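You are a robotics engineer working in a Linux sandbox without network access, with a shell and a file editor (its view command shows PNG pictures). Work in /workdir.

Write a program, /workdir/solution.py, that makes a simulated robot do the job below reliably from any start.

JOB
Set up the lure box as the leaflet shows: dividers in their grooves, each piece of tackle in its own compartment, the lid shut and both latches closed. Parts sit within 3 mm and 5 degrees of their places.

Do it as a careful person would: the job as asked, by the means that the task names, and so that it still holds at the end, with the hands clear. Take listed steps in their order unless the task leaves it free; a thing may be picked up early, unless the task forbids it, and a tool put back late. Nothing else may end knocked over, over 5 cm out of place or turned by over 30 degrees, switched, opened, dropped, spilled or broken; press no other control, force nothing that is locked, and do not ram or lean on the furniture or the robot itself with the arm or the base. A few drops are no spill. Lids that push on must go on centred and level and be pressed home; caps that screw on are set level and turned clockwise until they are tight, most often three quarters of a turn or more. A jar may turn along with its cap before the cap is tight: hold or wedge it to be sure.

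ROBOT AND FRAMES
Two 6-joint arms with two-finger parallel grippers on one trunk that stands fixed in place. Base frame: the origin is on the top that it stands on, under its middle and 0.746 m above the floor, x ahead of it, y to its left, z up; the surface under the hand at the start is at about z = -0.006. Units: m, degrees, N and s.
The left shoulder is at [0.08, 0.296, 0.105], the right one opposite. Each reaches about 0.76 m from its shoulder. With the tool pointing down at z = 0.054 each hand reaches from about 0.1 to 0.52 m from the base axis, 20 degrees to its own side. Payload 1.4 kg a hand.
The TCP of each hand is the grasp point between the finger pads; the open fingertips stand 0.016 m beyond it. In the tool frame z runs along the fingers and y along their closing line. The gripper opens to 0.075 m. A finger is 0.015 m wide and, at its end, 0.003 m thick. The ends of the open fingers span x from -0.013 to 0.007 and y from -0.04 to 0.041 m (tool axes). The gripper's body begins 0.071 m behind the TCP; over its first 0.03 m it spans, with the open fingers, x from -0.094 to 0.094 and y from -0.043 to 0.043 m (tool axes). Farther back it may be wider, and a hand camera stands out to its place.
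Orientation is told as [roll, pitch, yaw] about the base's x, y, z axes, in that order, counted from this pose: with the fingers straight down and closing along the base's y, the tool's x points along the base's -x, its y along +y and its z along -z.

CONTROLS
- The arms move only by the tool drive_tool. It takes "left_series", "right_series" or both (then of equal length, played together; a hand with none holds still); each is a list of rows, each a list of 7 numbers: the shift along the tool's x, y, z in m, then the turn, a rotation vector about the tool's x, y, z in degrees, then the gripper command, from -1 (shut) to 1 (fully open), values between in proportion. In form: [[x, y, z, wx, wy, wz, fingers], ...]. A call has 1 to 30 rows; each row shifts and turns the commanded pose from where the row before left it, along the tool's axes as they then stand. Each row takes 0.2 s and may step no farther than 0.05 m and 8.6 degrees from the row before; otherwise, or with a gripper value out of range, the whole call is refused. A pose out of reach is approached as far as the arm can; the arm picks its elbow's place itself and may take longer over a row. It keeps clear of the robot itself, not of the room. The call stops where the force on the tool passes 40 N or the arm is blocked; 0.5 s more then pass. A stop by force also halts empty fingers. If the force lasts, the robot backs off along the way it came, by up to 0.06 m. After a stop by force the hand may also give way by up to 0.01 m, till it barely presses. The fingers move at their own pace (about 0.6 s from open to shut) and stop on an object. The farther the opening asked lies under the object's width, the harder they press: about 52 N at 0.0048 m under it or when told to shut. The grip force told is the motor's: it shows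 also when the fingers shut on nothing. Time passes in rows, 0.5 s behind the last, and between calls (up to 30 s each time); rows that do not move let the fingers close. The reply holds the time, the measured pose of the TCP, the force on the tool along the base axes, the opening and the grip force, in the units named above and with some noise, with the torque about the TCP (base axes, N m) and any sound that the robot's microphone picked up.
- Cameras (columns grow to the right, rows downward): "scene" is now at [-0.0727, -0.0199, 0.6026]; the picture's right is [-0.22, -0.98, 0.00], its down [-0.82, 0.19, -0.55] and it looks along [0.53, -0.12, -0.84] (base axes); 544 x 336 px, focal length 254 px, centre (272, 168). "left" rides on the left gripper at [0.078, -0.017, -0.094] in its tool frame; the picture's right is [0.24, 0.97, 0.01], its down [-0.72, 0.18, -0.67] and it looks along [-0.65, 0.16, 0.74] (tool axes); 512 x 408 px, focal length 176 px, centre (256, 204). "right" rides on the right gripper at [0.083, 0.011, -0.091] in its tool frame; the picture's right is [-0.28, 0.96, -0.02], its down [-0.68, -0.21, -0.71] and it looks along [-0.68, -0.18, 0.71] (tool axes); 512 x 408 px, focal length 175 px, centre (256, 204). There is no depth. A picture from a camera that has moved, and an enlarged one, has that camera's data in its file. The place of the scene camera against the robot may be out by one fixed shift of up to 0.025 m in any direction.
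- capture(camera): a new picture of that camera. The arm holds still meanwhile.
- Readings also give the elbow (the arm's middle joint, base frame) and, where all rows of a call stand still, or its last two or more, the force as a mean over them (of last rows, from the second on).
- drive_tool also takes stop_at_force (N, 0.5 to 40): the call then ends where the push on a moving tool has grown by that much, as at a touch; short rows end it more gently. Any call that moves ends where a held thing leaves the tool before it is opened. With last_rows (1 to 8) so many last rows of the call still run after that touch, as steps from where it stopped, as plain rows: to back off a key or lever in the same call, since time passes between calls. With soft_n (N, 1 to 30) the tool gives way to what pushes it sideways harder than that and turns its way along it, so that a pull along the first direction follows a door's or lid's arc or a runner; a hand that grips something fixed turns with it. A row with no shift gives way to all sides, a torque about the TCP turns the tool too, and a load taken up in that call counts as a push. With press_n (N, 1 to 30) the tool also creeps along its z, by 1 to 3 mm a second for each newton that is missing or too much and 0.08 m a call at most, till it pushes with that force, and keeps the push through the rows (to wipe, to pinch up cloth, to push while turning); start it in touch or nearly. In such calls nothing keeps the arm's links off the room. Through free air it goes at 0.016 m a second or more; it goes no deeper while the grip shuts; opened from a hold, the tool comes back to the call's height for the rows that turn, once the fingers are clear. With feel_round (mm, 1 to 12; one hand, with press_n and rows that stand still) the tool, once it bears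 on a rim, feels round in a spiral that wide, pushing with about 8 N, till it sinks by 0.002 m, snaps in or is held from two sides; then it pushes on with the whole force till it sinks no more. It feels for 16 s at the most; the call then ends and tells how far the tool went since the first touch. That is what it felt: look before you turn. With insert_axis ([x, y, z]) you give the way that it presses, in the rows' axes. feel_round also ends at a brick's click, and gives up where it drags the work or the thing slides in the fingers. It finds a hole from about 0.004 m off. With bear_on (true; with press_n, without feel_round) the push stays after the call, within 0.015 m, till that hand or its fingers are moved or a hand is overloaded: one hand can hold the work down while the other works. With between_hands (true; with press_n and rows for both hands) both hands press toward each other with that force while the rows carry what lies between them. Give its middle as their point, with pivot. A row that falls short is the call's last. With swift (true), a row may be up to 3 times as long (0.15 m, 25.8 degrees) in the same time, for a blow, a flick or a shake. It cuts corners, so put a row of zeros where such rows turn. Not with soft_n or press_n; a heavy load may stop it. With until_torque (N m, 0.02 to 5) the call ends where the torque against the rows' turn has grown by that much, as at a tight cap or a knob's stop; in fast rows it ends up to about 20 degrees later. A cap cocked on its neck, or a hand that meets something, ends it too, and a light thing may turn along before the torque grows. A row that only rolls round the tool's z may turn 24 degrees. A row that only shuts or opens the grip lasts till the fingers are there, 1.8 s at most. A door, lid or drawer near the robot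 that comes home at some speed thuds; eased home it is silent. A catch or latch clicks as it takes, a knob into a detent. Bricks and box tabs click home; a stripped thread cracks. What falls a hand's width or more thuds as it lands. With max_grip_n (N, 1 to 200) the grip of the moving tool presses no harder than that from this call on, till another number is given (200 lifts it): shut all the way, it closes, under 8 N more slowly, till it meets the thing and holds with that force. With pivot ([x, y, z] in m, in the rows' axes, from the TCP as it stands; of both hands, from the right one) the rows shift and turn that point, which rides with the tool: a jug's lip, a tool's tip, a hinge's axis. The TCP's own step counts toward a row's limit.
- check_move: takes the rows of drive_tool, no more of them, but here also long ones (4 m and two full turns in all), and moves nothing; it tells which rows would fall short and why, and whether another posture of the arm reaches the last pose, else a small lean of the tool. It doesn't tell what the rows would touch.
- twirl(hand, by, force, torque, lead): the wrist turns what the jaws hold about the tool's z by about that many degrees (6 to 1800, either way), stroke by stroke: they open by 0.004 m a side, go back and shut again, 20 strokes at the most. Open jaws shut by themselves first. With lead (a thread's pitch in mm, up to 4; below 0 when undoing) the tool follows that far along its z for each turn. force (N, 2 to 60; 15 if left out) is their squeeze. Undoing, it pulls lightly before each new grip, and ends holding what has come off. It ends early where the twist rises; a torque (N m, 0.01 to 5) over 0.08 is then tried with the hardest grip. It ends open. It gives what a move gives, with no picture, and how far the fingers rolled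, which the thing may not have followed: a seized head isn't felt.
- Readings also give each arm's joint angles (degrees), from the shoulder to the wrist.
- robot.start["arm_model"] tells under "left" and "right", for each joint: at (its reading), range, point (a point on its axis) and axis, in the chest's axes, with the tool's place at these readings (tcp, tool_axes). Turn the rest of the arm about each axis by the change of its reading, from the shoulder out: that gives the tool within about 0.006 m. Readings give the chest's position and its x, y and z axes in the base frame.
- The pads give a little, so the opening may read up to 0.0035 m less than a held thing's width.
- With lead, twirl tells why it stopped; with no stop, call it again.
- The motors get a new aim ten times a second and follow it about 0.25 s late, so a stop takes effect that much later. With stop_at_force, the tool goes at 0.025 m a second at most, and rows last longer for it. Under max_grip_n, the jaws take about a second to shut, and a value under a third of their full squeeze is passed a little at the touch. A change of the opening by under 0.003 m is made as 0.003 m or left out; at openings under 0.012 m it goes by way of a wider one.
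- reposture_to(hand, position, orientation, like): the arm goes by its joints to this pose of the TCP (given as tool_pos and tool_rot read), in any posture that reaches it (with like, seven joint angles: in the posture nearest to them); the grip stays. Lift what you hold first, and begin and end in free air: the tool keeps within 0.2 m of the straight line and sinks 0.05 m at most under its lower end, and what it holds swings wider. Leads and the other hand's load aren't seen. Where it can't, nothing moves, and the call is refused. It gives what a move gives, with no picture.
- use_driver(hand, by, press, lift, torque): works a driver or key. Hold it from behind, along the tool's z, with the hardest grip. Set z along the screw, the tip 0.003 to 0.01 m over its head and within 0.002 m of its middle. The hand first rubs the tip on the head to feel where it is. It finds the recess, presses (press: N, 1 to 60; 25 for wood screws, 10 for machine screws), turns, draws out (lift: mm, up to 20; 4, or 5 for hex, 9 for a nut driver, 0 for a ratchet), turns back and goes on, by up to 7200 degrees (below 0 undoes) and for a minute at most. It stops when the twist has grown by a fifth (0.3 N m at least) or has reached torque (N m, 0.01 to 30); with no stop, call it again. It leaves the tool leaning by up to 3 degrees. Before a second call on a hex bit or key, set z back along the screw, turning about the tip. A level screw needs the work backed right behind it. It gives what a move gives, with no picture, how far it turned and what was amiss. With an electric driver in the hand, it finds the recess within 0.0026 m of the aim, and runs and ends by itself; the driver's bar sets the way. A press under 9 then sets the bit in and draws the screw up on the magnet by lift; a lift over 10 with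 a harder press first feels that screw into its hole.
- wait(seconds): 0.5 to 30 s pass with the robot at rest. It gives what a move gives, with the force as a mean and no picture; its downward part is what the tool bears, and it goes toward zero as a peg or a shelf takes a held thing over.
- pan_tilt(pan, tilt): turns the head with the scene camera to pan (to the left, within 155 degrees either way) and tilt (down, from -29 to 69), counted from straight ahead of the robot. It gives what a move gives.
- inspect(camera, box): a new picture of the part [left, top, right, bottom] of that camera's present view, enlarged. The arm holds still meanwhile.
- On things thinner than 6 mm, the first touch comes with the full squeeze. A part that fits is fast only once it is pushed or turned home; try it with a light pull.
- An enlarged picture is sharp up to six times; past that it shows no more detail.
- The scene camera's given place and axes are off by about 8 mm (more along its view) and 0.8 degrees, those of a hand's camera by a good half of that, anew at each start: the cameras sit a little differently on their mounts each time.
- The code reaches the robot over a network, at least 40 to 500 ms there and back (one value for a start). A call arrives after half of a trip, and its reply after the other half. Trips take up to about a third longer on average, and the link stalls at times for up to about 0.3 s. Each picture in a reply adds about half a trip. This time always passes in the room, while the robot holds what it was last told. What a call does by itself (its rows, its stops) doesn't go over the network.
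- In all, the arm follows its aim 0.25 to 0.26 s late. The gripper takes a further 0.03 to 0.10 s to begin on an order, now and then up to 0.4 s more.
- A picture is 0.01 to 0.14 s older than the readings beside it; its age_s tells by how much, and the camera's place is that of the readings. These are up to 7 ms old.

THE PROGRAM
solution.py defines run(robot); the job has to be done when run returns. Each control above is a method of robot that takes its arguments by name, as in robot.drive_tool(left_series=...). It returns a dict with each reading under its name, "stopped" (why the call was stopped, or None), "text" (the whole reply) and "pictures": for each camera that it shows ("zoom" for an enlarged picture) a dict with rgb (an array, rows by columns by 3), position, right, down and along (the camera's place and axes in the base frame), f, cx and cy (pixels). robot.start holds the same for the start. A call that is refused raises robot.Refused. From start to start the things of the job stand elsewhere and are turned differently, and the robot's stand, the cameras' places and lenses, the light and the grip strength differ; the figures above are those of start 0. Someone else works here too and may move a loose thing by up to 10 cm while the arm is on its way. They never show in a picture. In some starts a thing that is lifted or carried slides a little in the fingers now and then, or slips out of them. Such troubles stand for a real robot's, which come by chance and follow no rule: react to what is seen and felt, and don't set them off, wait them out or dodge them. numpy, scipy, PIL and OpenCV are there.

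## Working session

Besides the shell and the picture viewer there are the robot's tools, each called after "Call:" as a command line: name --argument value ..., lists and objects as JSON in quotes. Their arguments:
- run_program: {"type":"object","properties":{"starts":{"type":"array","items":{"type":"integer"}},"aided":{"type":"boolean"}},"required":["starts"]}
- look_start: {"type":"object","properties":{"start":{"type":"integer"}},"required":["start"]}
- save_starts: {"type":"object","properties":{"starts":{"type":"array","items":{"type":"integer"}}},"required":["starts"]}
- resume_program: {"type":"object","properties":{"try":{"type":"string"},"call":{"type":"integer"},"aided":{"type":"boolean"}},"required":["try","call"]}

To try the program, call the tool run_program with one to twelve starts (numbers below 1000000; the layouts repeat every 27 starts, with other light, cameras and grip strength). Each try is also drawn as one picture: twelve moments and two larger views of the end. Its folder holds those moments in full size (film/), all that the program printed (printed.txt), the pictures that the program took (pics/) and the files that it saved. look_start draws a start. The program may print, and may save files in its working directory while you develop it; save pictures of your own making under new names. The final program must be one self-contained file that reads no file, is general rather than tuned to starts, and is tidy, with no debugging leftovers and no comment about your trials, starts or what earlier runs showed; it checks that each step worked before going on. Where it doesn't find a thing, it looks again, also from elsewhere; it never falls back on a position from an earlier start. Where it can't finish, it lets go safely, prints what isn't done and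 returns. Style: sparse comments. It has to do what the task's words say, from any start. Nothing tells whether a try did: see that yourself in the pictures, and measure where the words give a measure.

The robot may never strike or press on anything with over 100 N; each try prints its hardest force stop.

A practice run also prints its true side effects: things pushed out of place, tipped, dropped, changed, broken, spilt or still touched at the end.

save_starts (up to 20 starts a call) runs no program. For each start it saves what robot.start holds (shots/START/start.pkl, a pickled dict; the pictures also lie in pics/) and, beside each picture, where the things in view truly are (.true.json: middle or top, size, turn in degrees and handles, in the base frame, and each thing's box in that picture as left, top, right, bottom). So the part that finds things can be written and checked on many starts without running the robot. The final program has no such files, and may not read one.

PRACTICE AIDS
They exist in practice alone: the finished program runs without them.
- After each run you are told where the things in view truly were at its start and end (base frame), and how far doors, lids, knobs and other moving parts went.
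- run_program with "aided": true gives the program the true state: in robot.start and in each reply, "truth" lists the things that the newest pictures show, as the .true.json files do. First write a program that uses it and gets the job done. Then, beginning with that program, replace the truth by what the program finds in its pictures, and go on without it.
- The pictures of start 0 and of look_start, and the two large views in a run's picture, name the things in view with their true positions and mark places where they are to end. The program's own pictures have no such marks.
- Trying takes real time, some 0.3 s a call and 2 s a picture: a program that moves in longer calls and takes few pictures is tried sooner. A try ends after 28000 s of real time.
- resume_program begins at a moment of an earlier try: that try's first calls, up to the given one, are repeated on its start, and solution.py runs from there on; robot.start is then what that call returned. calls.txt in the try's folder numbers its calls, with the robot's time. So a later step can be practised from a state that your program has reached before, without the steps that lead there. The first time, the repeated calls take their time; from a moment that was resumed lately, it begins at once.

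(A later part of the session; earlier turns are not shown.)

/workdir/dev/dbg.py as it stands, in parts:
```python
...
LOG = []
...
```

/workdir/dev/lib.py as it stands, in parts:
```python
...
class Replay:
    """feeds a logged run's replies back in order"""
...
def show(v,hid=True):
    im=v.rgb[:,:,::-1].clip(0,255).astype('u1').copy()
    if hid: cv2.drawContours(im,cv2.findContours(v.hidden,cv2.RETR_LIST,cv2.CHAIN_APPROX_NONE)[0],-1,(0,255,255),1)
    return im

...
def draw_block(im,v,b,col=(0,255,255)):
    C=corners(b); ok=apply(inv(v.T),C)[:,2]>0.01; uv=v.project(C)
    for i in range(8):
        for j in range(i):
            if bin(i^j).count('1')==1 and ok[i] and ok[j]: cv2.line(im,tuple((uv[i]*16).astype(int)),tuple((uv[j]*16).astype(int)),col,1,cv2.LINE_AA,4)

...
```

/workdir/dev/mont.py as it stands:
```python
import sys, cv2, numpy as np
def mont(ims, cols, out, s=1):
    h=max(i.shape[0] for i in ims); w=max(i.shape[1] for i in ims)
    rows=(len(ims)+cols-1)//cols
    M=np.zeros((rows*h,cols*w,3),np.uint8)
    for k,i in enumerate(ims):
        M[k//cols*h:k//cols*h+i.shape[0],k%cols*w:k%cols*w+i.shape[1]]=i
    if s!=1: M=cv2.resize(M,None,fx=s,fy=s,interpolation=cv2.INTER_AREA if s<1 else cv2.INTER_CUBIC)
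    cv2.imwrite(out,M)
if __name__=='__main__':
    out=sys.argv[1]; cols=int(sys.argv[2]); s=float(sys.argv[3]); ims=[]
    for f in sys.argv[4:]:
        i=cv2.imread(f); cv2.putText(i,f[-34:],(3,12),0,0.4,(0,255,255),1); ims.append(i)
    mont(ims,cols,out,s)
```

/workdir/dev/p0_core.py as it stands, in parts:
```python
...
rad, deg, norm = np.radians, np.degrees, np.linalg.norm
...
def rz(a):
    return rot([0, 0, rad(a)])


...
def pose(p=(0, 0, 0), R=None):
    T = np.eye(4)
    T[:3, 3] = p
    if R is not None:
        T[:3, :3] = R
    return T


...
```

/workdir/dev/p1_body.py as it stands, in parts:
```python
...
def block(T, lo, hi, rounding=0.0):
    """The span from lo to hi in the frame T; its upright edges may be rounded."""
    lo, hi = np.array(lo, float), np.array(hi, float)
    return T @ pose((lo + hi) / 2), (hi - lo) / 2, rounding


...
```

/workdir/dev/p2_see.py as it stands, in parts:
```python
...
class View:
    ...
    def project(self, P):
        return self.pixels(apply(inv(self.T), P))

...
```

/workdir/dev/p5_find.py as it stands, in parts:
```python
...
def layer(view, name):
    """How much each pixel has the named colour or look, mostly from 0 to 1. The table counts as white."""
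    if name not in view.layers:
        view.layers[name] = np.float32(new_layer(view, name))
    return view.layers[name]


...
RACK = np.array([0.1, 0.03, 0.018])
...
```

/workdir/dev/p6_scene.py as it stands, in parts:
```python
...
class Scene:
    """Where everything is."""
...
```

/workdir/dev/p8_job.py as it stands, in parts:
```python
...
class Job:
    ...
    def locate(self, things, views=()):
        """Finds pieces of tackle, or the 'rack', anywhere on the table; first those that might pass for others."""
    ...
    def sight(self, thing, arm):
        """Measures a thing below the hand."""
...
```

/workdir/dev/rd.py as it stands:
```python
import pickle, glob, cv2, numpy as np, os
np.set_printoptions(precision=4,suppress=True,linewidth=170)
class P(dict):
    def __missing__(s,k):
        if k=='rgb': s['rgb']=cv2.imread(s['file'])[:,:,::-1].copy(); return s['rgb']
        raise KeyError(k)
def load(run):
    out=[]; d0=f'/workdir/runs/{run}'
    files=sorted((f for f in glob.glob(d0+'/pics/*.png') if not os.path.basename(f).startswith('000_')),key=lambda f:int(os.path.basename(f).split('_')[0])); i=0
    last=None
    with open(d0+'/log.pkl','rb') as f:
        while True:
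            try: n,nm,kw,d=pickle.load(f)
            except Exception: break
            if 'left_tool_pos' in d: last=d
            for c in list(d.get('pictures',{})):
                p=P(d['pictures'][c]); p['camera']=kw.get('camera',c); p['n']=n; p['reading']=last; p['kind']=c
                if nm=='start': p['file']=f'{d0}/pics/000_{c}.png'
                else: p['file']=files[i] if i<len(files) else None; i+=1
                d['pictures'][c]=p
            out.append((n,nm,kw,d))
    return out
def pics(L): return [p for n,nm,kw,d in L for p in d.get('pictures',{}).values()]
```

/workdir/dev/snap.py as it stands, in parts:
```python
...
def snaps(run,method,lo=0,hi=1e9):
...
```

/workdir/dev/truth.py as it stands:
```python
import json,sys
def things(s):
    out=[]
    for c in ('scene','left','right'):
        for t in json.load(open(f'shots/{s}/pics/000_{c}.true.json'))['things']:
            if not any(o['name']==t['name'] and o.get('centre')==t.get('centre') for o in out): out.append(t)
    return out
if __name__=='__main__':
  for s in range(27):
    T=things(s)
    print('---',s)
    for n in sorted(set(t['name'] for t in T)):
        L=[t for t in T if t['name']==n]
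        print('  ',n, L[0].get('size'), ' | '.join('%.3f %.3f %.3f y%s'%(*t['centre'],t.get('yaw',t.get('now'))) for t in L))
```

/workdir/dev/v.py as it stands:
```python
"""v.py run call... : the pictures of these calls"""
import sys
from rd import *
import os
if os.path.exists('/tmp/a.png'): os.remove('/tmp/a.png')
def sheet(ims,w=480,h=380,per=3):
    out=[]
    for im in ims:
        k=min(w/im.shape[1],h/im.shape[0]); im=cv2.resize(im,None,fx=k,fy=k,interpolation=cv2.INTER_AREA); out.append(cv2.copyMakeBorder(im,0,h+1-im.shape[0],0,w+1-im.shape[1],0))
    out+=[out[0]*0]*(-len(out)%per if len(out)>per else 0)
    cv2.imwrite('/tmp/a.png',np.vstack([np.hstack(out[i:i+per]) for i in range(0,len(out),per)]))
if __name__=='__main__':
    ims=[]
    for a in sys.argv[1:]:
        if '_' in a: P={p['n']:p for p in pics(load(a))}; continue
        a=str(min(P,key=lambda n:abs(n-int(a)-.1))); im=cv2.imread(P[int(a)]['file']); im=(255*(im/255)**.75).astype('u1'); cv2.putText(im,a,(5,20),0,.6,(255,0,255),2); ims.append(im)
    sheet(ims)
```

```bash
kill -- -$(cat /tmp/bash_jobs.1000/18e92a7750f8/pid); cd /workdir/dev; ls *.py | tr '\n' ' '; grep -l "sight_rack\|find_rack" *.py; cat lib.py | head -80; sed -n 1,262p p6_scene.py
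```

```text
b1.py b10.py b11.py b12.py b13.py b2.py b3.py b4.py b5.py b6.py b7.py b8.py b9.py bb.py bd.py bg.py bt.py bv.py bx.py c1.py c2.py c3.py c4.py c4b.py c5.py c6.py c7.py c8.py c9.py d1.py dbg.py e1.py e2.py e3.py e4.py e5.py e6.py ed.py f1.py f2.py fake.py fr.py fr2.py fr3.py fr4.py fr5.py fr6.py g1.py g2.py g3.py g4.py g5.py g6.py g7.py g8.py g9.py h1.py h2.py h3.py h4.py h5.py j1.py j2.py j3.py k1.py k10.py k11.py k12.py k13.py k14.py k15.py k16.py k17.py k18.py k19.py k2.py k20.py k21.py k22.py k23.py k24.py k25.py k26.py k27.py k28.py k3.py k4.py k5.py k6.py k7.py k8.py k9.py layouts.py lib.py logwrap.py m1.py m2.py m3.py m4.py m5.py m6.py m7.py m8.py mksim.py mont.py old_p2.py old_p2b.py old_p7.py p0_core.py p1_body.py p2_see.py p3_lines.py p4_rig.py p5_find.py p5_match.py p6_scene.py p7_plan.py p8_job.py p9_run.py probe2.py r10.py r11.py r12.py r13.py r14.py r2.py r3.py r4.py r5.py r6.py r7.py r8.py r9.py rd.py rp.py s1.py s2.py s3.py s4.py sim.py snap.py st.py t.py t1.py top.py truth.py v.py w.py d1.py
e5.py
g1.py
g9.py
p6_scene.py
p8_job.py
r8.py
from scipy.optimize import least_squares
import glob,sys
sys.path.insert(0,'/workdir/dev')
from rd import *
from mont import mont
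import truth
exec(compile(''.join(open(f).read() for f in sorted(glob.glob('/workdir/dev/p[0-9]*_*.py'))+['/workdir/dev/dbg.py']),'parts','exec'))

def rect(v,o,a,b,ra,rb,s=5000,gamma=0.6):
    A,Bb=np.meshgrid(np.arange(ra[0],ra[1],1/s),np.arange(rb[1],rb[0],-1/s))
    im=(255*(sample(v.rgb,v.project(np.array(o)+A[...,None]*np.array(a)+Bb[...,None]*np.array(b)))[:,:,::-1]/255)**gamma).astype('u1').copy()
    st=0.01 if s<9000 else 0.005
    for i in range(int(np.ceil(ra[0]/st)),int(ra[1]/st)+1):
        x=int(round((i*st-ra[0])*s)); cv2.putText(im,'%d'%round(i*st*1e3),(x-8,10),0,0.35,(0,0,255))
        for j in range(int(np.ceil(rb[0]/st)),int(rb[1]/st)+1):
            y=int(round((rb[1]-j*st)*s)); cv2.circle(im,(x,y),1,(0,255,255),-1); cv2.putText(im,'%d'%round(j*st*1e3),(0,y+3),0,0.35,(0,0,255))
    return im

def plot(series,w=400,h=220,title=''):
    im=np.full((h,w,3),255,np.uint8); X=np.concatenate([s[0] for s in series]); Y=np.concatenate([s[1] for s in series])
    x0,x1,y0,y1=X.min(),X.max()+1e-9,Y.min(),Y.max()+1e-9; f=lambda x,y:(int(40+(x-x0)/(x1-x0)*(w-50)),int(h-18-(y-y0)/(y1-y0)*(h-36)))
    if y0<0<y1: cv2.line(im,f(x0,0),f(x1,0),(200,200,200))
    for s,c in zip(series,[(255,0,0),(0,0,255),(0,150,0),(0,150,200),(200,0,200),(0,0,0)]*9):
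        for a in zip(*s): cv2.circle(im,f(*a),2,c,-1)
    for t,p in (('%.2f'%y0,(0,h-18)),('%.2f'%y1,(0,22)),('%.2f'%x0,(40,h-3)),('%.2f'%x1,(w-45,h-3)),(title,(60,11))): cv2.putText(im,t,p,0,0.38,(0,0,0))
    return im


class Replay:
    """feeds a logged run's replies back in order"""
    class Refused(Exception): pass
    class End(Exception): pass
    def __init__(s,run,strict=True):
        s.L=[e for e in load(run) if not e[1].startswith('note:')]; s.start=s.L[0][3]; s.i=0; s.strict=strict
    def note(s,*a,**k): pass
    def __getattr__(s,name):
        def call(**kw):
            s.i+=1
            if s.i>=len(s.L): raise s.End()
            n,nm,k,d=s.L[s.i]
            if nm!=name: raise s.End(f'call {n}: logged {nm}, asked {name}')
            return d
        return call

def views_of(run):
    """every picture of a run as a View, with the uncalibrated rig"""
    R=Replay(run); rig=Rig(R); out=[]
    for n,nm,kw,d in R.L[1:]:
        rig.call(nm,**kw)
        for c,p in d.get('pictures',{}).items():
            v=rig.view(p['camera'],p); v.n=n; v.truth=d.get('truth'); v.call=nm; out.append(v)
    return rig,out

def show(v,hid=True):
    im=v.rgb[:,:,::-1].clip(0,255).astype('u1').copy()
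    if hid: cv2.drawContours(im,cv2.findContours(v.hidden,cv2.RETR_LIST,cv2.CHAIN_APPROX_NONE)[0],-1,(0,255,255),1)
    return im

class Still:
    def __init__(s,n): s.start=pickle.load(open(f'/workdir/shots/{n}/start.pkl','rb'))
STARTS=sorted(int(s) for s in os.listdir('/workdir/shots'))
def true_box(T):
    t=[t for t in T if t['name']=='lure box']
    return pose([*t[0]['centre'][:2],t[0]['foot_top_z'][0]],rz(t[0]['yaw']))@pose([0,0.002,0]) if t else None
def start_view(n,cam='scene'):
    rig=Rig(Still(n)); return rig,rig.view(cam,rig.lenses[cam])
def draw_block(im,v,b,col=(0,255,255)):
    C=corners(b); ok=apply(inv(v.T),C)[:,2]>0.01; uv=v.project(C)
    for i in range(8):
        for j in range(i):
            if bin(i^j).count('1')==1 and ok[i] and ok[j]: cv2.line(im,tuple((uv[i]*16).astype(int)),tuple((uv[j]*16).astype(int)),col,1,cv2.LINE_AA,4)

def calibrated_job(run,count=8):
    """survey by replay, then feed the logged hand close-ups of the box to the filter"""
    import io,contextlib
    R=Replay(run); job=Job(R); rig=job.rig; k=0; job.cal_views=[]
    with contextlib.redirect_stdout(io.StringIO()):
        while R.L[R.i+1][1]=='drive_tool': rig.call('drive_tool')
        job.survey()
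    while k<count and R.i+1<len(R.L):


# ---------------------------------------------------------------- the things of the job

GROOVES = [(k * PITCH, -ROW) for k in (-2, -1, 0, 1)] + [(k * PITCH, ROW) for k in (-1, 1)]
SLOT_SHAPE = Shape(corners(block(pose([0, 0, RACK[2]]), [-0.0022, -RACK[1], -0.0001], [0.0022, RACK[1], 0])))
RACK_PARTS = [(Shape(corners(block(pose(), RACK * [-1, -1, 0], RACK)), 'wood'), pose())] + [(SLOT_SHAPE, pose([x, 0, 0])) for x in SLOTS]


def lid_frame(B, angle):
    return B @ pose([0, 0.087, BOX[2]], rx(-angle))


def lid_block(B, angle):
    return block(lid_frame(B, angle), [-BOX[0], -LID, -0.001], [BOX[0], 0, 0.005])


def tab_block(B, angle):
    return block(lid_frame(B, angle), [-0.03, -0.184, -0.001], [0.03, 0, 0.005])


def latch_frame(B, x, angle):
    return B @ pose([x, -0.088, 0.022], rx(angle))


def disc(radius, bottom, top, tint=None, n=40, at=pose()):
    return Shape(apply(at, np.vstack([ring(radius, bottom, n), ring(radius, top, n)])), tint)


class Part:
    """A thing to grip. It is at T on the table, at seat in the box or at slot in the rack; place is the seat it is to have.

    It is gripped at the height grip with the force squeeze; where it is alike, it may be let go in any of its yaws.
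    An outline counts as its own from the quality fair on, and beyond doubt from good on.
    """

    T, seat, slot, place, done, looks = None, None, None, None, False, 0
    squeeze, slack, leans, shifts, alike, fair, good, failed = 15, 0.014, (0,), (0,), True, 0.25, 0.35, ()


class Divider(Part):
    name, width, slack, grip, squeeze, yaws = 'divider', 0.003, 0.02, 0.028, 200, (90, 270)
    points = np.vstack([lattice([-0.0015, 0.0015], [-0.0395, 0.0395], [0.004, 0.035]),
                        lattice([-0.0006, 0.0006], [-0.0375, 0.0375], [0, 0.039])])
    shapes, racked_shape = [Shape(points, 'light')], Shape(points)
    balls = np.c_[lattice([0], np.linspace(-0.036, 0.036, 7), [0.003, 0.02, 0.036]), np.full(21, 0.003)]

    def __init__(self, x):
        self.slot, self.measured = pose([x, 0, SLOT_FLOOR]), False

    def solid(self, T):
        return block(T, DIVIDER * [-1, -1, 0], DIVIDER)


class Round(Part):
    yaws, turns, anchor = range(0, 360, 15), 1, (0, 0)

    def __init__(self, name, colour, x, radius, level):
        self.name, self.mark, self.level, self.place = name, colour, level, pose([x, -ROW, FLOOR])
        self.balls = np.vstack([np.c_[ring(self.width / 2 - 0.008, z, 8), np.full(8, 0.008)] for z in (0.008, self.height - 0.008)])
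        self.score = round_score(colour, radius, level)

    def solid(self, T):
        return drum(T, self.width / 2, 0, self.height)


class Bobber(Round):
    width, height, grip, leans, rests = 0.031, 0.034, 0.0145, (0, -20, 20), (42, 74, 107)

    def __init__(self, colour, x):
        super().__init__(colour + ' bobber', colour, x, 0.015, 0.015)
        rings = [ring(0.0154 * np.cos(a), self.grip + 0.0154 * np.sin(a), 32) for a in rad(np.arange(-64, 90, 12))]
        self.ball, self.button = Shape(np.vstack(rings)), disc(0.003, 0.0296, 0.0341, n=42)
        self.shapes = [Shape(np.vstack(rings[4:]), colour), self.ball, Shape(self.button.points[::3])]

    def off_colour(self, view, T, screens):
        """The share of what shows of it at T that is white where it should be coloured, or the other way round."""
        N, centre, eye = unit(np.random.default_rng(0).normal(size=(4000, 3))), apply(T, self.grip * UP), view.T[:3, 3]
        P, facing = centre + 0.0154 * N, N @ unit(eye - centre)
        weight = facing * (facing > 0.3) * ~behind(P, eye, screens) * view.shows(view.project(P))
        white, coloured = (gather([view], name, P[None])[0] for name in ('pale', self.mark))
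        return weight @ np.where(N @ T[:3, 2] > -0.28, white, coloured) / (weight.sum() + 10)


class Tub(Round):
    width, height, grip = 0.032, 0.028, 0.021

    def __init__(self, name, colour, x):
        super().__init__(name + ' tub', colour, x, 0.016, 0.025)
        self.shapes = [disc(0.016, 0.0205, 0.0277, colour)]


class Spool(Round):
    width, height, grip = 0.056, 0.018, 0.011

    def __init__(self, x):
        super().__init__('leader spool', 'pink', x, 0.0215, 0.018)
        self.shapes = [disc(0.0215, 0.0179, 0.018, 'pink'), disc(0.028, 0.016, 0.018)]


class Bait(Part):
    width, height, grip, level, yaws, turns, alike = 0.019, 0.018, 0.009, 0.01, (0, 180), 16, False
    leans, shifts, fair, good = (0, -15, 15, -23, 23), (0, -0.014, 0.014), 0.17, 0.27
    profile = np.array([[-31.3, -29.5, -25, -19.5, -14.4, -5, 5, 15, 25, 31, 34],
                        [1.5, 3.8, 6.2, 7.9, 8.9, 9.7, 9.2, 7.8, 5.4, 3.3, 1.5]]).T / 1000
    points = np.vstack([np.c_[np.full(20, x), ring(wide, 0, 20)[:, :2] * [1, 0.94] + [0, 0.009]] for x, wide in profile])
    lip = Shape(corners(block(pose([-0.0265, -0.0055, 0.009], rz(220)), [0, -0.0006, -0.0055], [0.0125, 0.0006, 0.0055])))
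    eye = [disc(radius, 0, 0.0001, tint, n, pose([-0.0225, 0.0028, 0.0152], rx(-22) @ ry(-15)))
           for radius, tint, n in ((0.0015, 'dark', 16), (0.0029, None, 12))]
    eyelets = [disc(0.002, 0.009, 0.0091, None, 10, pose([x, y, 0])) for x, y in ((-0.0335, 0), (0.0358, 0), (-0.0035, -0.0113))]
    balls = beads([-0.028, 0, 0.009, 0.009], [0.026, 0, 0.009, 0.009], 5)

    def __init__(self, colour, x):
        self.name, self.place, self.score = colour + ' crankbait', pose([x + 0.0022, ROW + 0.0005, FLOOR]), bait_score(colour)
        if colour == 'white':
            self.mark, self.anchor, body = 'red', (-0.024, 0), [Shape(self.points), Shape(self.points[:100], 'warm')]
        else:
            self.mark, self.anchor, body = colour, (0, 0), [Shape(self.points, 'cool' if colour == 'blue' else 'warm')]
        self.shapes = body + [self.lip] + self.eye + self.eyelets

    def solid(self, T):
        return block(T, [-0.037, -0.013, 0], [0.035, 0.01, self.height], 0.008)


class Handle(Part):
    """A place where the box or the rack is gripped to slide it."""

    yaws, squeeze, alike = (0, 180), 200, False

    def __init__(self, name, width, grip, seat=None, slot=None):
        self.name, self.width, self.grip, self.seat, self.slot = name, width, grip, seat, slot


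def fence(*points):
    """Balls along the lines through these points."""
    return np.vstack([beads([*a, 0.003], [*b, 0.003], int(norm(np.subtract(a, b)) / 0.015) + 2) for a, b in zip(points, points[1:])])


HANDLES = {'rack': [Handle('rack', 2 * RACK[1], 0.01, slot=pose([x, 0, 0])) for x in (0, -0.034, 0.034, -0.068, 0.068, -0.09, 0.09)],
           'box': [Handle('box', WALL, 0.041, seat=pose([x, y, 0], rz(a)))
                   for x, y, a in [(x, 0, 0) for x in (-0.022, 0.022, -0.066, 0.066, -0.11, 0.11)] +
                   [(x, y, 90) for x in (-0.1335, 0.1335) for y in (-0.03, 0.03)]]}
OUTLINES = {'rack': fence(*[(0.1 * i, 0.045 * j, 0.01) for i, j in ((1, 1), (1, -1), (-1, -1), (-1, 1), (1, 1))]),
            'box': np.vstack([fence((0, -0.085, 0.02), (0.057, -0.115, 0.02), (0.093, -0.115, 0.02), (0.133, -0.085, 0.02),
                                    (0.133, 0.087, 0.02), (0, 0.087, 0.02)) * [side, 1, 1, 1] for side in (1, -1)] +
                             [fence((0.133, 0.09, 0.045), (0.133, 0.2, 0.177), (-0.133, 0.2, 0.177), (-0.133, 0.09, 0.045))])}


def tackle_list():
    """The tackle in the leaflet's order."""
    return [Bobber('red', -0.1105), Tub('split shot', 'blue', -0.066), Bobber('yellow', -0.022), Tub('swivel', 'purple', 0.022),
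            Spool(0.0885), Bait('orange', -2 * PITCH), Bait('blue', 0), Bait('white', 2 * PITCH)]


class Scene:
    """Where everything is."""
    avoided = []  #D

    def __init__(self, rig):
        self.rig, self.tackle, self.dividers = rig, tackle_list(), [Divider(x) for x in SLOTS]
        self.lid, self.latches, self.rack, self.furniture = LID_OPEN, {x: LATCH_OPEN for x in LATCHES}, None, []
        self.supposed_box, self.avoided = None, []

    @property
    def B(self):
        return self.rig.known.box() if self.supposed_box is None else self.supposed_box

    @property
    def z(self):
        return self.B[2, 3]

    @property
    def bands(self):
        return box_bands if self.lid else shut_box_bands

    @property
    def racked(self):
        return [d for d in self.dividers if d.slot is not None]

    def where(self, thing):
        if thing.slot is not None:
            return None if self.rack is None else self.rack @ thing.slot
        return thing.T if thing.seat is None else self.B @ thing.seat

    def pose_of(self, body):
        return self.B if body == 'box' else self.rack

    def supposing(self, body, T):
        """The scene as it would be with the 'box' or the 'rack' at T."""
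        scene = copy.copy(self)
        scene.supposed_box, scene.rack = (T, self.rack) if body == 'box' else (self.supposed_box, T)
        return scene

    def blocks(self, skip=()):
        B, (x, y, z) = self.B, BOX
        out = self.furniture + [block(B, [-x, c - WALL / 2, 0], [x, c + WALL / 2, z]) for c in (WALL / 2 - y, 0, y - WALL / 2)]
        out += [block(B, [c - WALL / 2, -y, 0], [c + WALL / 2, y, z]) for c in (WALL / 2 - x, x - WALL / 2)]
        if 'ribs' not in skip:
            out += [block(B, [k * PITCH - 0.0036, a, 0], [k * PITCH + 0.0036, b, 0.043]) for k in range(-2, 3)
                    for a, b in ((-y, -0.079), (-0.0045, 0.0045), (0.079, y))]
        if 'lid' not in skip:
            out += [lid_block(B, self.lid), tab_block(B, self.lid)]
        out += [block(latch_frame(B, c, angle), [-0.018, -0.008, -0.003], [0.018, 0.007, 0.031])
                for c, angle in self.latches.items() if c not in skip]
        if self.rack is not None and 'rack' not in skip:
            out.append(block(self.rack, RACK * [-1, -1, 0], RACK))
        return out + [t.solid(self.where(t)) for t in self.dividers + self.tackle if t not in skip and self.where(t) is not None]

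    def space(self, arm, width, load=None, skip=(), dip=0.0, planning=False):
        """The arm's free space. For planning, the other arm counts as parked."""
        others = [around(part) for part in arm.other.parts(arm.other.parked if planning else None)]
        return Space(arm, self.blocks(skip) + others, self.z, width, load, dip)

    def open_to(self, P, margin=0.0, also=()):
        return Solids(self.furniture + FRAME + list(also)).distances(P).min(0) > margin

    def in_box(self, T):
        return (np.abs(inv(self.B) @ T)[:2, 3] < BOX[:2]).all()

    def on_rack(self, T, margin=0.0):
        return self.rack is not None and (np.abs(inv(self.rack) @ T)[:2, 3] < RACK[:2] + margin).all()

    def mask(self, view, also=()):
        """The view with the box, the furniture and these solids hidden."""
        latches = [block(latch_frame(self.B, x, a), [-0.02, -0.009, -0.004], [0.02, 0.008, 0.033]) for x, a in self.latches.items()]
        view.veil = lid_block(self.B, self.lid)
        return view.without(self.furniture + latches + [block(self.B, BOX * [-1, -1, 0], BOX)] + list(also))

    def screens(self, views, T, skip):
        """The solids that may stand between the cameras and a thing at T."""
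        blocks = self.blocks(['lid', 'ribs', *skip]) + FRAME
        sight = np.vstack([np.linspace(T[:3, 3], view.T[:3, 3], 20) for view in views])
        return list(itertools.compress(blocks, Solids(blocks).distances(sight).min(1) < 0.06))

    def find_box(self, views, centre, reach):
        """The box's rough pose. A short search also allows for the tackle in it and for a shut lid."""
        look, least = ('green', 0.75) if reach > 0.3 else ('dusky', 0.5)
        starts = seeds(views, look, self.z + 0.025, lambda P: norm(P - centre, axis=1) < reach, 150)
        T, score = spot(views, box_score(look), starts, self.z, 16, 0.13, spread=0.02)
        log('rough box', score)
        return T if score > least else None

    def find_furniture(self, views):
        def near(P):
            return norm(P - self.B[:3, 3], axis=1) < 0.75

        self.furniture = []
        wall, score = spot(views, wall_score, seeds(views, 'olive', self.z, near, 200), self.z, 24, 0.5, spread=0.03)
        if score > 0.1 and (apply(inv(wall), [self.B[:3, 3], *ARM_BASE.values()])[:, 1] < -0.05).all():
            self.furniture.append(block(wall, [-2, 0, 0], [2, 1, 2]))
        starts = seeds(views, 'busy', self.z + 0.044, lambda P: near(P) & self.open_to(P), 900)
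        leaflet, score = spot(views, leaflet_score, starts, self.z, 18, 0.2, (-0.106, 0.026), 0.015)
        if score > 0.55:
            wide, high = LEAFLET_SIZE
            self.furniture += [block(leaflet @ LEAFLET, [-wide - 0.005, -0.003, 0], [wide + 0.005, 0.01, high + 0.005]),
                               block(leaflet, [-wide, 0.09, 0], [wide, 0.2, 0.15])]
        return score > 0.55

    def find_rack(self, views, centre, reach):
        """Looks for the block with the dividers. Returns whether it was found."""
        views = [self.mask(view) for view in views]
        starts = seeds(views, 'slats', self.z + 0.03, lambda P: norm(P - centre, axis=1) < reach, 600)bash: kill: (-29114) - No such process
```

```bash
cd /workdir/dev; cat > k29.py <<'E'
from snap import *
from v import sheet
lib.LOG[:]=[print]; ims=[]
old=Scene.sight_rack
def sr(self,views,guess=None):
    r=old(self,views,guess)
    for v in views:
        im=(255*(show(v)/255)**.7).astype('u1')
        for T,c in ((guess,(255,0,0)),(self.rack,(0,255,0)),(pose([.1445,-.599,self.z],rz(-95)),(0,0,255))):
            if T is not None:
                draw_block(im,v,block(T,RACK*[-1,-1,0],RACK),c)
        uv=v.project(np.array([[.1445,-.56,0]]))[0].astype(int); s=int(v.f*.3/norm(v.T[:3,3]-[.14,-.56,0])*.7)
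        sl=np.s_[max(0,uv[1]-s):uv[1]+s,max(0,uv[0]-s):uv[0]+s]
        if im[sl].size: ims.extend([im[sl],np.dstack([(layer(v,'wood')*255).astype('u1')]*3)[sl]]); print(v.white)
    return r
Scene.sight_rack=sr
run='046_start427'
for m,lo,hi in (('locate',40,50),('sight',80,85),('sight',140,143)):
    i,job,args=list(snaps(run,m,lo,hi))[-1]; job.rig.robot.i=i
    try:
        if m=='locate': job.locate([t for t in job.scene.tackle if 'yellow' in t.name]+['rack'])
        else: job.sight(*args)
    except (Trouble,Replay.End) as e: print('->',repr(e))
sheet(ims[-8:],360,360,4)
E
timeout 400 python3 k29.py
```

```text
rack [ 0.455 -0.379 -0.005] -73.363 0.017 True 0.033
[153. 136. 114.]
go right [-125.    0.   65.   75.    0.    0.] 18 None
rack [ 0.142 -0.545 -0.005] -94.809 0.474 True 0.009
[157. 139. 118.]
rack [ 0.148 -0.478 -0.005] -94.698 0.447 True 0.010
[157. 139. 118.]
go right [  7.  12. 102.  67.   7.  25.] 15 None
found yellow bobber [ 0.36  -0.673 -0.005] 0.000 0.424 0.533
rack [ 0.153 -0.48  -0.005] -94.182 0.391 False 0.187
[113. 108.  93.]
rack [ 0.154 -0.481 -0.005] -94.610 0.404 False 0.359
[110. 106.  91.]
```

View /tmp/a.png

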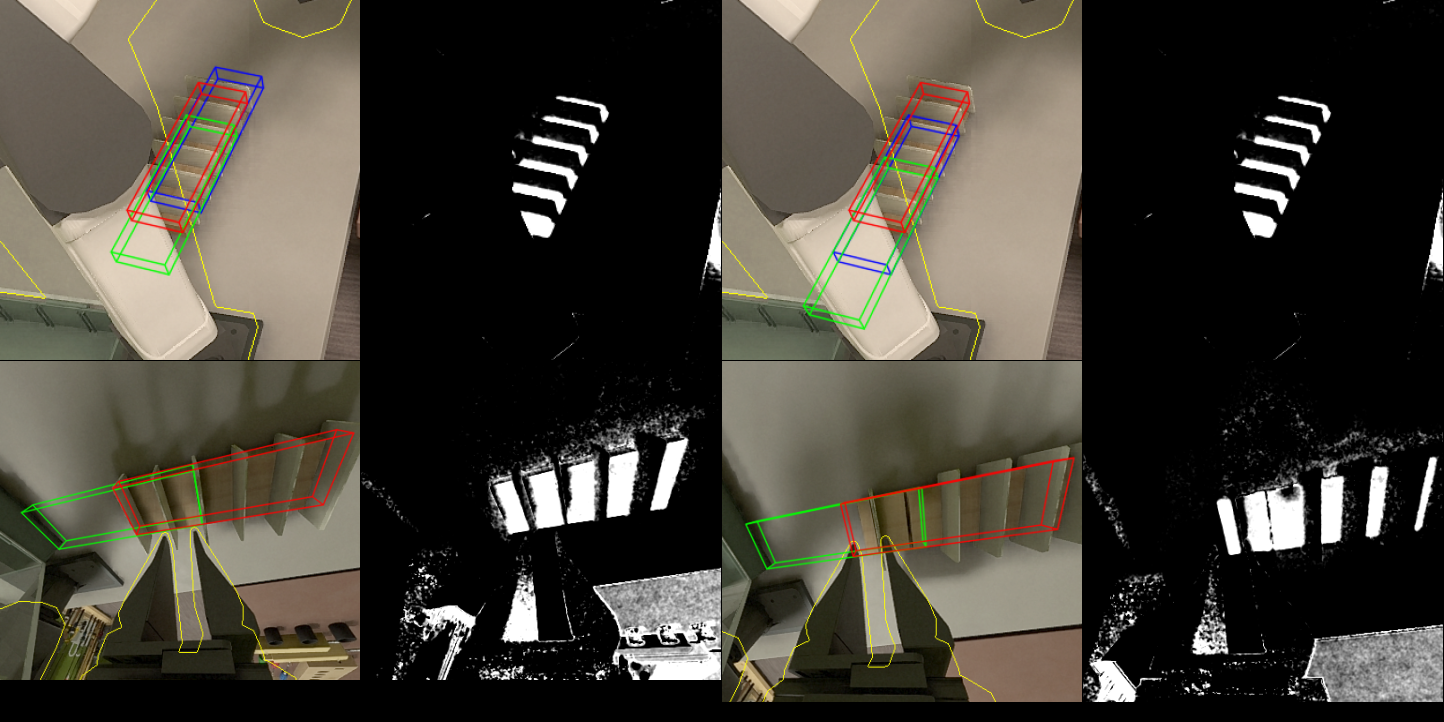

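```bash
cd /workdir; ls runs/*/snaps.pkl | cut -d/ -f2 | tr '\n' ' '; df -h . | tail -1; cat dev/p2_see.py; cat dev/bd.py; grep -c "^[0-9]* [0-9]* rack" runs/04[0-6]*/out.txt | tr '\n' ' '
```

```text
028_start108 028_start119 029_start110 029_start114 029_start116 029_start118 030_start111 030_start114 031_start111 031_start113 031_start114 031_start121 034_start216 034_start218 034_start219 034_start220 034_start222 034_start223 034_start224 034_start225 035_start226 035_start227 035_start231 035_start233 035_start234 037_start232 037_start235 037_start236 037_start237 037_start238 037_start240 037_start241 037_start242 038_start216 038_start217 038_start218 038_start219 038_start221 038_start223 038_start225 038_start228 038_start229 039_start216 039_start219 039_start221 039_start231 039_start238 039_start241 039_start242 040_start219 040_start241 040_start266 040_start300 040_start302 040_start303 040_start304 040_start306 040_start307 041_start302 041_start304 041_start307 041_start416 041_start417 041_start418 041_start419 041_start420 041_start421 042_start307 042_start426 043_start420 043_start423 043_start424 043_start426 046_start427 /dev/vda        252G   13G   69G  17% /

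# ---------------------------------------------------------------- pictures

def camera_pose(pic):
    U, _, V = np.linalg.svd(np.array([pic['right'], pic['down'], pic['along']]).T)
    return pose(pic['position'], U @ V)


def sample(image, uv):
    uv = np.asarray(uv, np.float32)
    flat = uv.reshape(-1, 2)
    n = len(flat)
    grid = np.resize(flat, (n // 1024 + 1, 1024, 2)) if n > 1024 else np.resize(flat, (1, n + 1, 2))
    out = cv2.remap(image, grid, None, cv2.INTER_LINEAR, borderMode=cv2.BORDER_REPLICATE)
    return out.reshape(-1, *image.shape[2:])[:n].reshape(uv.shape[:-1] + image.shape[2:])


class View:
    """A picture, the best guess of its camera's pose, and a mask of what hides the scene.

    The veil is a clear solid that makes the colours behind it paler.
    """

    def __init__(self, pic, T):
        self.rgb = np.asarray(pic['rgb'], np.float32)
        self.grey = cv2.cvtColor(self.rgb, cv2.COLOR_RGB2GRAY)
        self.logs = np.log(cv2.GaussianBlur(self.rgb, (0, 0), 0.6) + 40)
        self.f, self.c, self.T = pic['f'], np.array([pic['cx'], pic['cy']]) - 0.5, T
        self.size = np.array(self.grey.shape[::-1])
        self.hidden, self.layers, self.white, self.veil = np.zeros(self.grey.shape, np.uint8), {}, None, None

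    def pixels(self, C):
        return self.c + self.f * C[..., :2] / np.maximum(C[..., 2:], 1e-3)

    def project(self, P):
        return self.pixels(apply(inv(self.T), P))

    def rays(self, uv):
        xy = (np.asarray(uv, float) - self.c) / self.f
        return unit(np.concatenate([xy, np.ones_like(xy[..., :1])], -1)) @ self.T[:3, :3].T

    def on_level(self, uv, z):
        d = self.rays(uv)
        return self.T[:3, 3] + d * (z - self.T[2, 3]) / np.minimum(d[..., 2:], -1e-3)

    def inside(self, uv, margin=0):
        return ((uv >= margin) & (uv <= self.size - 1 - margin)).all(-1)

    def shows(self, uv, margin=0):
        return self.inside(uv, margin) & (sample(self.hidden, uv) == 0)

    def paint(self, mask, points, grow=0.0):
        """Fills the outline of a convex solid given by points or balls."""
        points = np.asarray(points, float)
        C = apply(inv(self.T), points[:, :3])
        radius = grow + (points[:, 3] if points.shape[1] > 3 else np.zeros(len(C)))
        if radius.any():
            C = (C[:, None] + radius[:, None, None] * STAR).reshape(-1, 3)
        front = C[:, 2] > 0.01
        if not front.any():
            return mask
        if not front.all():
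            a, b = C[front][::max(1, front.sum() // 24), None], C[~front][None, ::max(1, (~front).sum() // 24)]
            cut = a + (b - a) * (a[..., 2:] - 0.01) / (a[..., 2:] - b[..., 2:])
            C = np.vstack([C[front], cut.reshape(-1, 3)])
        hull = cv2.convexHull(np.clip(self.pixels(C), -2e6, 2e6).astype(np.float32))
        return cv2.fillConvexPoly(mask, np.round(hull).astype(np.int32), 255)

    def hide(self, points, grow=0.0):
        self.paint(self.hidden, points, grow)

    def cropped(self, balls):
        """The part of the view around these balls."""
        left, top, w, h = cv2.boundingRect(self.paint(np.zeros_like(self.hidden), balls))
        part, view = np.s_[top:top + h + 8, left:left + w + 8], copy.copy(self)
        view.rgb, view.grey, view.logs, view.hidden = (image[part].copy() for image in (self.rgb, self.grey, self.logs, self.hidden))
        view.c, view.size, view.layers = self.c - [left, top], np.array(view.grey.shape[::-1]), {}
        return view

    def without(self, solids):
        view = copy.copy(self)
        view.hidden = self.hidden.copy()
        for solid in solids:
            view.hide(corners(solid))
        return view


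STAR = unit([[i, j, k] for i in (-1, 0, 1) for j in (-1, 0, 1) for k in (-1, 0, 1) if i or j or k])


def behind(P, eye, blocks):
    """Which points have one of the blocks between them and the eye."""
    hit = np.zeros(len(P), bool)
    for T, half, _ in blocks:
        I = inv(T)
        e = apply(I, eye)
        d = apply(I, P) - e + 1e-12
        a, b = (-half - e) / d, (half - e) / d
        near, far = np.minimum(a, b).max(1), np.maximum(a, b).min(1)
        hit |= (near < far) & (near < 1) & (far > 0)
    return hit

"""bd.py run... : stores the inputs of the bobber fits in /workdir/dev/bob/RUN.pkl"""
from snap import *
import re,glob
class Got(Exception): pass
def one(run):
    res=[]
    def grab(kind):
        def f(sc,th,views,T,pads=None):
            if 'bobber' not in th.name: raise Got
            s=check(job,th,T); m=re.search(r'\[([^]]*)\].*tilt (\d+)',s)
            if m:
                e=np.array(m[1].split(),float)/1e3; true=apply(T,[0,0,.017])-sc.B[:3,:3]@e
                vs=[]
                for v in views:
                    c=v.cropped(np.array([[*apply(T,[0,0,.017]),.045]]))
                    vs.append(dict(rgb=c.rgb.clip(0,255).round().astype('u1'),f=c.f,cx=c.c[0]+.5,cy=c.c[1]+.5,T=c.T,hidden=c.hidden.copy(),white=c.white))
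                res.append(dict(run=run,call=job.rig.robot.i,kind='seat' if kind=='lying' and sc.in_box(T) else kind,colour=th.mark,views=vs,T=T,pads=pads,blocks=sc.screens(views,T,[th]),B=sc.B,true=true,tilt=int(m[2])))
            raise Got
        return f
    lib.Scene.fit_lying,lib.Scene.fit_held,lib.Scene.refresh=grab('lying'),grab('held'),lambda *a,**k:None
    for meth in ('sight_held','sight'):
        for i,job,(th,*a) in snaps(run,meth):
            if 'bobber' in th.name and sum(r['kind']==('held' if meth!='sight' else 'seat' if th.seat is not None else 'lying') for r in res)<(30 if run[:3]=="043" else 7):
                try: getattr(job,meth)(th,*a)
                except (Got,Trouble,Replay.End,KeyError,TypeError,AssertionError,AttributeError) as e: pass
    pickle.dump(res,open(f'bob/{run}.pkl','wb')); return len(res)
def samples(pattern='*'):
    for f in sorted(glob.glob(f'/workdir/dev/bob/{pattern}.pkl')): yield from pickle.load(open(f,'rb'))
def setup(s):
    views=[]
    for p in s['views']:
        v=View(p,p['T']); v.hidden,v.white=p['hidden'],p['white']; views.append(v)
    sc=Scene(None); sc.supposed_box=s['B']; sc.blocks=lambda skip=():s['blocks']+[block(pose(9*UP),[0,0,0],[1,1,1])]
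    return sc,sc.tackle[0 if s['colour']=='red' else 2],views
if __name__=='__main__':
    from multiprocessing import Pool
    os.makedirs('bob',exist_ok=True)
    with Pool(2,maxtasksperchild=1) as P: print(P.map(one,sys.argv[1:],1))
runs/040_start219/out.txt:8 runs/040_start241/out.txt:8 runs/040_start266/out.txt:14 runs/040_start300/out.txt:8 runs/040_start302/out.txt:26 runs/040_start303/out.txt:8 runs/040_start304/out.txt:8 runs/040_start306/out.txt:13 runs/040_start307/out.txt:10 runs/041_start302/out.txt:13 runs/041_start304/out.txt:8 runs/041_start307/out.txt:10 runs/041_start416/out.txt:8 runs/041_start417/out.txt:12 runs/041_start418/out.txt:16 runs/041_start419/out.txt:8 runs/041_start420/out.txt:8 runs/041_start421/out.txt:8 runs/042_start302/out.txt:12 runs/042_start307/out.txt:10 runs/042_start420/out.txt:8 runs/042_start421/out.txt:8 runs/042_start422/out.txt:12 runs/042_start423/out.txt:8 runs/042_start424/out.txt:10 runs/042_start425/out.txt:8 runs/042_start426/out.txt:8 runs/043_start420/out.txt:2 runs/043_start423/out.txt:2 runs/043_start424/out.txt:2 runs/043_start426/out.txt:2 runs/044_start420/out.txt:2 runs/044_start423/out.txt:2 runs/044_start424/out.txt:2 runs/044_start426/out.txt:2 runs/045_start423/out.txt:2 runs/045_start425/out.txt:2 runs/045_start426/out.txt:2 runs/046_start427/out.txt:18 runs/046_start428/out.txt:10 runs/046_start429/out.txt:8 runs/046_start430/out.txt:8 runs/046_start431/out.txt:8 runs/046_start432/out.txt:12 runs/046_start434/out.txt:8 runs/046_start435/out.txt:8 runs/046_start436/out.txt:8 
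```

```bash
cd /workdir; grep -n "" runs/046_start435/out.txt | sed -n '/== stow the blue/,$p' | cut -c1-210 | head -70
```

```text
312:510 814 == stow the blue crankbait
313:510 814 plan blue crankbait 8.862 14.000 -inf
314:512 825 go right [-125.    0.   65.   75.    0.    0.] 32 None
315:518 827 stopover 11.632 [ 0.32  -0.48  -0.002]
316:524 851 go right [142.   7. 123.  80.   2.  -3.] 59 None
317:526 851 sight 0.529
318:526 851 take blue crankbait 8.862 right (30, 0, 0, 0) 8.483 moved [1.8 0.9 0.4 0.  0.  0.9] 
319:530 854 sight 0.525
320:530 854 take blue crankbait 8.862 right (30, 0, 0, 0) 8.898 moved [-0.  -0.8  0.   0.   0.  -0.1] 
321:534 861 gripped None 0.001 18.200 [-1.2, -0.2, 2.4]
322:542 880 go right [-60.   8. 120.  52. -30.  90.] 28 None
323:544 880 held 0.435 [  2.    0.4   2.8  -0.  -25.7   0.2] 
324:544 880 TROUBLE the blue crankbait has turned in the fingers
325:544 880 plan blue crankbait 13.100 14.000 -inf
326:544 880 stopover 6.216 [ 0.16   0.1   -0.002]
327:547 902 go right [ 56.  32.  93.  59. -40.  85.] 26 None
328:549 902 held 0.487 [-1.5  0.8 -0.5  0.  -3.2  0. ] 
329:552 912 plan blue crankbait 14.000 14.000 16.800
330:554 916 go right [ 71.  28.  82.  70.  -0. 101.] 2 None
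331:556 916 sight 0.157
332:556 916 found blue crankbait [ 0.171  0.095 -0.002] 150.623 0.802 0.238
333:556 916 found blue crankbait [ 0.171  0.095 -0.002] 150.631 0.802 0.238
334:556 916 found blue crankbait [ 0.171  0.095 -0.002] 150.631 0.802 0.238
335:556 916 take blue crankbait 14.000 right (0, 0, 0, 0) 14.000 moved [  11.6    1.3    0.    -0.    -0.  -179.4] 
336:556 916 TROUBLE the blue crankbait is not where it was
337:556 916 plan blue crankbait 14.000 14.000 16.800
338:558 926 go right [ 81.  34.  74.  73.  -0. -69.] 2 None
339:560 926 sight 0.188
340:560 926 found blue crankbait [ 0.168  0.096 -0.002] 144.649 0.523 0.187
341:560 926 found blue crankbait [ 0.168  0.096 -0.002] 144.664 0.512 0.189
342:560 926 found blue crankbait [ 0.168  0.096 -0.002] 144.650 0.512 0.188
343:560 926 take blue crankbait 14.000 right (0, 0, 0, 0) 14.000 moved [ 2.4  0.3 -0.   0.   0.  -6. ] 
344:564 930 sight 0.163
345:571 953 go right [-125.    0.   65.   75.    0.    0.] 38 None
346:577 955 found blue crankbait [ 0.186  0.092 -0.002] -48.295 0.622 0.024
347:577 955 found blue crankbait [ 0.169  0.1   -0.002] -32.223 0.613 0.191
348:577 955 found blue crankbait [ 0.186  0.092 -0.002] -48.401 0.621 0.025
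349:579 960 TROUBLE the blue crankbait is not where it was
350:579 960 plan blue crankbait 14.000 14.000 16.800
351:583 976 go right [ 81.  35.  72.  73.  -0. -66.] 27 None
352:585 976 sight 0.186
353:585 976 found blue crankbait [ 0.166  0.097 -0.002] -35.477 0.524 0.167
354:585 976 found blue crankbait [ 0.169  0.096 -0.002] 143.715 0.520 0.184
355:585 976 found blue crankbait [ 0.166  0.096 -0.002] -34.046 0.575 0.177
356:585 976 found blue crankbait [ 0.166  0.097 -0.002] -25.240 0.563 0.193
357:585 976 found blue crankbait [ 0.181  0.089 -0.002] 140.073 0.527 0.117
358:585 976 take blue crankbait 14.000 right (0, 0, 0, 180) 14.000 moved [  1.1  -3.3   0.    0.    0.  176.8] 
359:585 976 TROUBLE the blue crankbait is not where it was
360:585 976 plan blue crankbait 14.000 14.000 16.800
361:586 985 go right [ 70.  27.  84.  69.  -0. 105.] 2 None
362:588 985 sight 0.270
363:588 985 found blue crankbait [ 0.171  0.096 -0.002] 150.762 0.820 0.269
364:588 985 found blue crankbait [ 0.171  0.096 -0.002] 150.752 0.821 0.269
365:588 985 found blue crankbait [ 0.171  0.096 -0.002] 150.752 0.821 0.269
366:588 985 found blue crankbait [ 0.171  0.096 -0.002] 151.129 0.830 0.246
367:588 985 found blue crankbait [ 0.171  0.096 -0.002] 151.138 0.830 0.246
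368:588 985 found blue crankbait [ 0.171  0.096 -0.002] 151.138 0.830 0.246
369:588 985 take blue crankbait 14.000 right (0, 0, 0, 180) 14.000 moved [-2.4 -1.2  0.   0.   0.   6.2] 
370:591 990 sight 0.202
371:591 990 found blue crankbait [ 0.17   0.096 -0.002] 150.634 0.806 0.202
372:591 990 found blue crankbait [ 0.17   0.096 -0.002] 150.636 0.806 0.202
373:591 990 found blue crankbait [ 0.17   0.096 -0.002] 150.636 0.806 0.202
374:591 990 found blue crankbait [ 0.17   0.096 -0.002] 151.918 0.817 0.243
375:591 990 found blue crankbait [ 0.17   0.096 -0.002] 151.809 0.817 0.243
376:591 990 found blue crankbait [ 0.17   0.096 -0.002] 151.799 0.817 0.243
377:591 990 take blue crankbait 14.000 right (0, 0, 0, 180) 14.000 moved [ 0.6  0.3 -0.   0.   0.   0.1] 
378:597 1000 gripped None 0.001 17.900 [1.1, 0.0, 3.0]
379:601 1013 go right [ 30.  -1. 118.  64.  -0. -98.] 25 None
380:602 1013 box right 0.610 0.610 [-0.2 -0.5  0.   0.   0.   0. ]
381:606 1013 box scene 0.661 0.661 [-0.1  0.2  0.   0.   0.  -0. ]
```

```bash
cd /workdir/dev; python3 v.py 046_start435 526 530 543 544 548 549 555 556 560; grep -n "" ../runs/046_start435/out.txt | sed -n '382,$p' | grep -v found | cut -c1-170 | head -50; (python3 snap.py 046_start435 046_start428 046_start429 046_start430 046_start431 046_start432 046_start434 046_start436 > /tmp/snap.log 2>&1 &)
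```

```text
382:606 1013 held 0.167 [-0.6 -0.3  0.4  0.  -0.1  1. ] 
383:612 1028 hover [-0.113 -0.35  44.221]
384:613 1030 down 0.031 None [-0.345 -0.104  0.74 ] [0.6, -0.7, 3.6]
385:614 1032 down 0.014 None [-0.463 -0.24   1.344] [0.4, -0.9, 2.7]
386:615 1034 down 0.003 None [ 0.118 -0.06   1.123] [-1.2, 0.9, 3.5]
387:619 1039 near [0.555 0.816 1.591]
388:620 1040 set [ 0.287 -1.038 -0.138]
389:623 1044 box right 0.631 0.628 [ 0.6 -0.2 -0.   0.   0.  -0.1]
390:624 1044 seat blue crankbait 0.179 [   2.1   -2.2   -0.    -0.    -0.  -175.3] 
391:624 1044 plan blue crankbait 14.000 14.000 16.800
392:625 1047 go right [  29.   -3.  120.   64.   -0. -104.] 2 None
393:626 1047 box right 0.598 0.596 [-0.1  0.1  0.   0.   0.   0. ]
394:627 1047 seat blue crankbait 0.187 [ 1.2 -1.8  0.   0.   0.  -0.3] 
395:627 1047 take blue crankbait 14.000 right (0, 0, 0, 0) 14.000 moved [  1.   -0.6   0.    0.    0.  175. ] 
396:627 1047 TROUBLE the blue crankbait is not where it was
397:627 1047 plan blue crankbait 14.000 14.000 16.800
398:629 1058 go right [ 12.   4. 113.  64.   0.  64.] 18 None
399:630 1058 box right 0.631 0.630 [0.  0.5 0.  0.  0.  0. ]
400:631 1058 seat blue crankbait 0.186 [  4.3  -0.9   0.    0.    0.  174.7] 
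401:631 1058 take blue crankbait 14.000 right (0, 0, 0, 0) 14.000 moved [  3.1   1.5   0.    0.    0.  175.1] 
402:631 1058 TROUBLE the blue crankbait is not where it was
403:631 1058 plan blue crankbait 14.000 14.000 16.800
404:632 1066 go right [ 29.  -1. 117.  64.  -0. -94.] 12 None
405:633 1066 box right 0.622 0.623 [-0.1 -0.1 -0.   0.   0.   0. ]
406:634 1066 seat blue crankbait 0.211 [ 1.1 -1.7  0.   0.   0.   0.1] 
407:634 1066 take blue crankbait 14.000 right (0, 0, 0, 0) 14.000 moved [   3.2    1.3   -0.    -0.    -0.  -174.6] 
408:634 1066 TROUBLE the blue crankbait is not where it was
409:634 1066 plan blue crankbait 14.000 14.000 16.800
410:636 1077 go right [ 12.   4. 113.  64.   0.  64.] 17 None
411:637 1077 box right 0.620 0.620 [-0.1  0.1  0.   0.   0.  -0. ]
412:638 1077 seat blue crankbait 0.176 [ 1.7 -2.9  0.   0.   0.  -1.4] 
413:638 1077 take blue crankbait 14.000 right (0, 0, 0, 0) 14.000 moved [ 0.1 -0.6  0.   0.   0.  -0.8] 
414:642 1085 gripped None 0.001 17.900 [-5.0, 0.3, -0.4]
415:645 1089 near [0.309 0.497 2.064]
416:646 1090 set [0.029 0.588 0.337]
417:649 1094 box right 0.655 0.659 [-0.4  0.1  0.   0.   0.  -0. ]
418:650 1094 seat blue crankbait 0.170 [  3.2   0.3   0.    0.    0.  178.6] 
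419:650 1094 plan blue crankbait 14.000 14.000 16.800
420:652 1106 go right [ 30.  -1. 118.  64.  -0. -98.] 20 None
421:653 1106 box right 0.621 0.620 [ 0.  -0.2 -0.   0.   0.  -0. ]
422:654 1106 seat blue crankbait 0.197 [  2.4   0.6   0.    0.    0.  179.2] 
423:654 1106 take blue crankbait 14.000 right (0, 0, 0, 0) 14.000 moved [ 0.4  0.  -0.   0.   0.   0.3] 
424:660 1116 gripped None 0.002 17.900 [-3.6, -3.9, -0.3]
425:662 1119 box right 0.625 0.624 [ 0.5 -0.  -0.   0.   0.  -0. ]
426:666 1119 box scene 0.658 0.658 [-0.4 -0.1 -0.   0.   0.   0.1]
427:666 1119 held 0.142 [ 2.5  0.5  0.7  0.  -0.2  1.3] 
428:672 1139 hover [-1.805 -0.903 43.398]
429:673 1141 down 0.031 None [-2.09  -1.812  8.272] [1.6, 1.1, 9.9]
430:675 1143 box right 0.000 0.139 [0. 0. 0. 0. 0. 0.]
431:677 1153 go right [-125.    0.   65.   75.    0.    0.] 16 None
```

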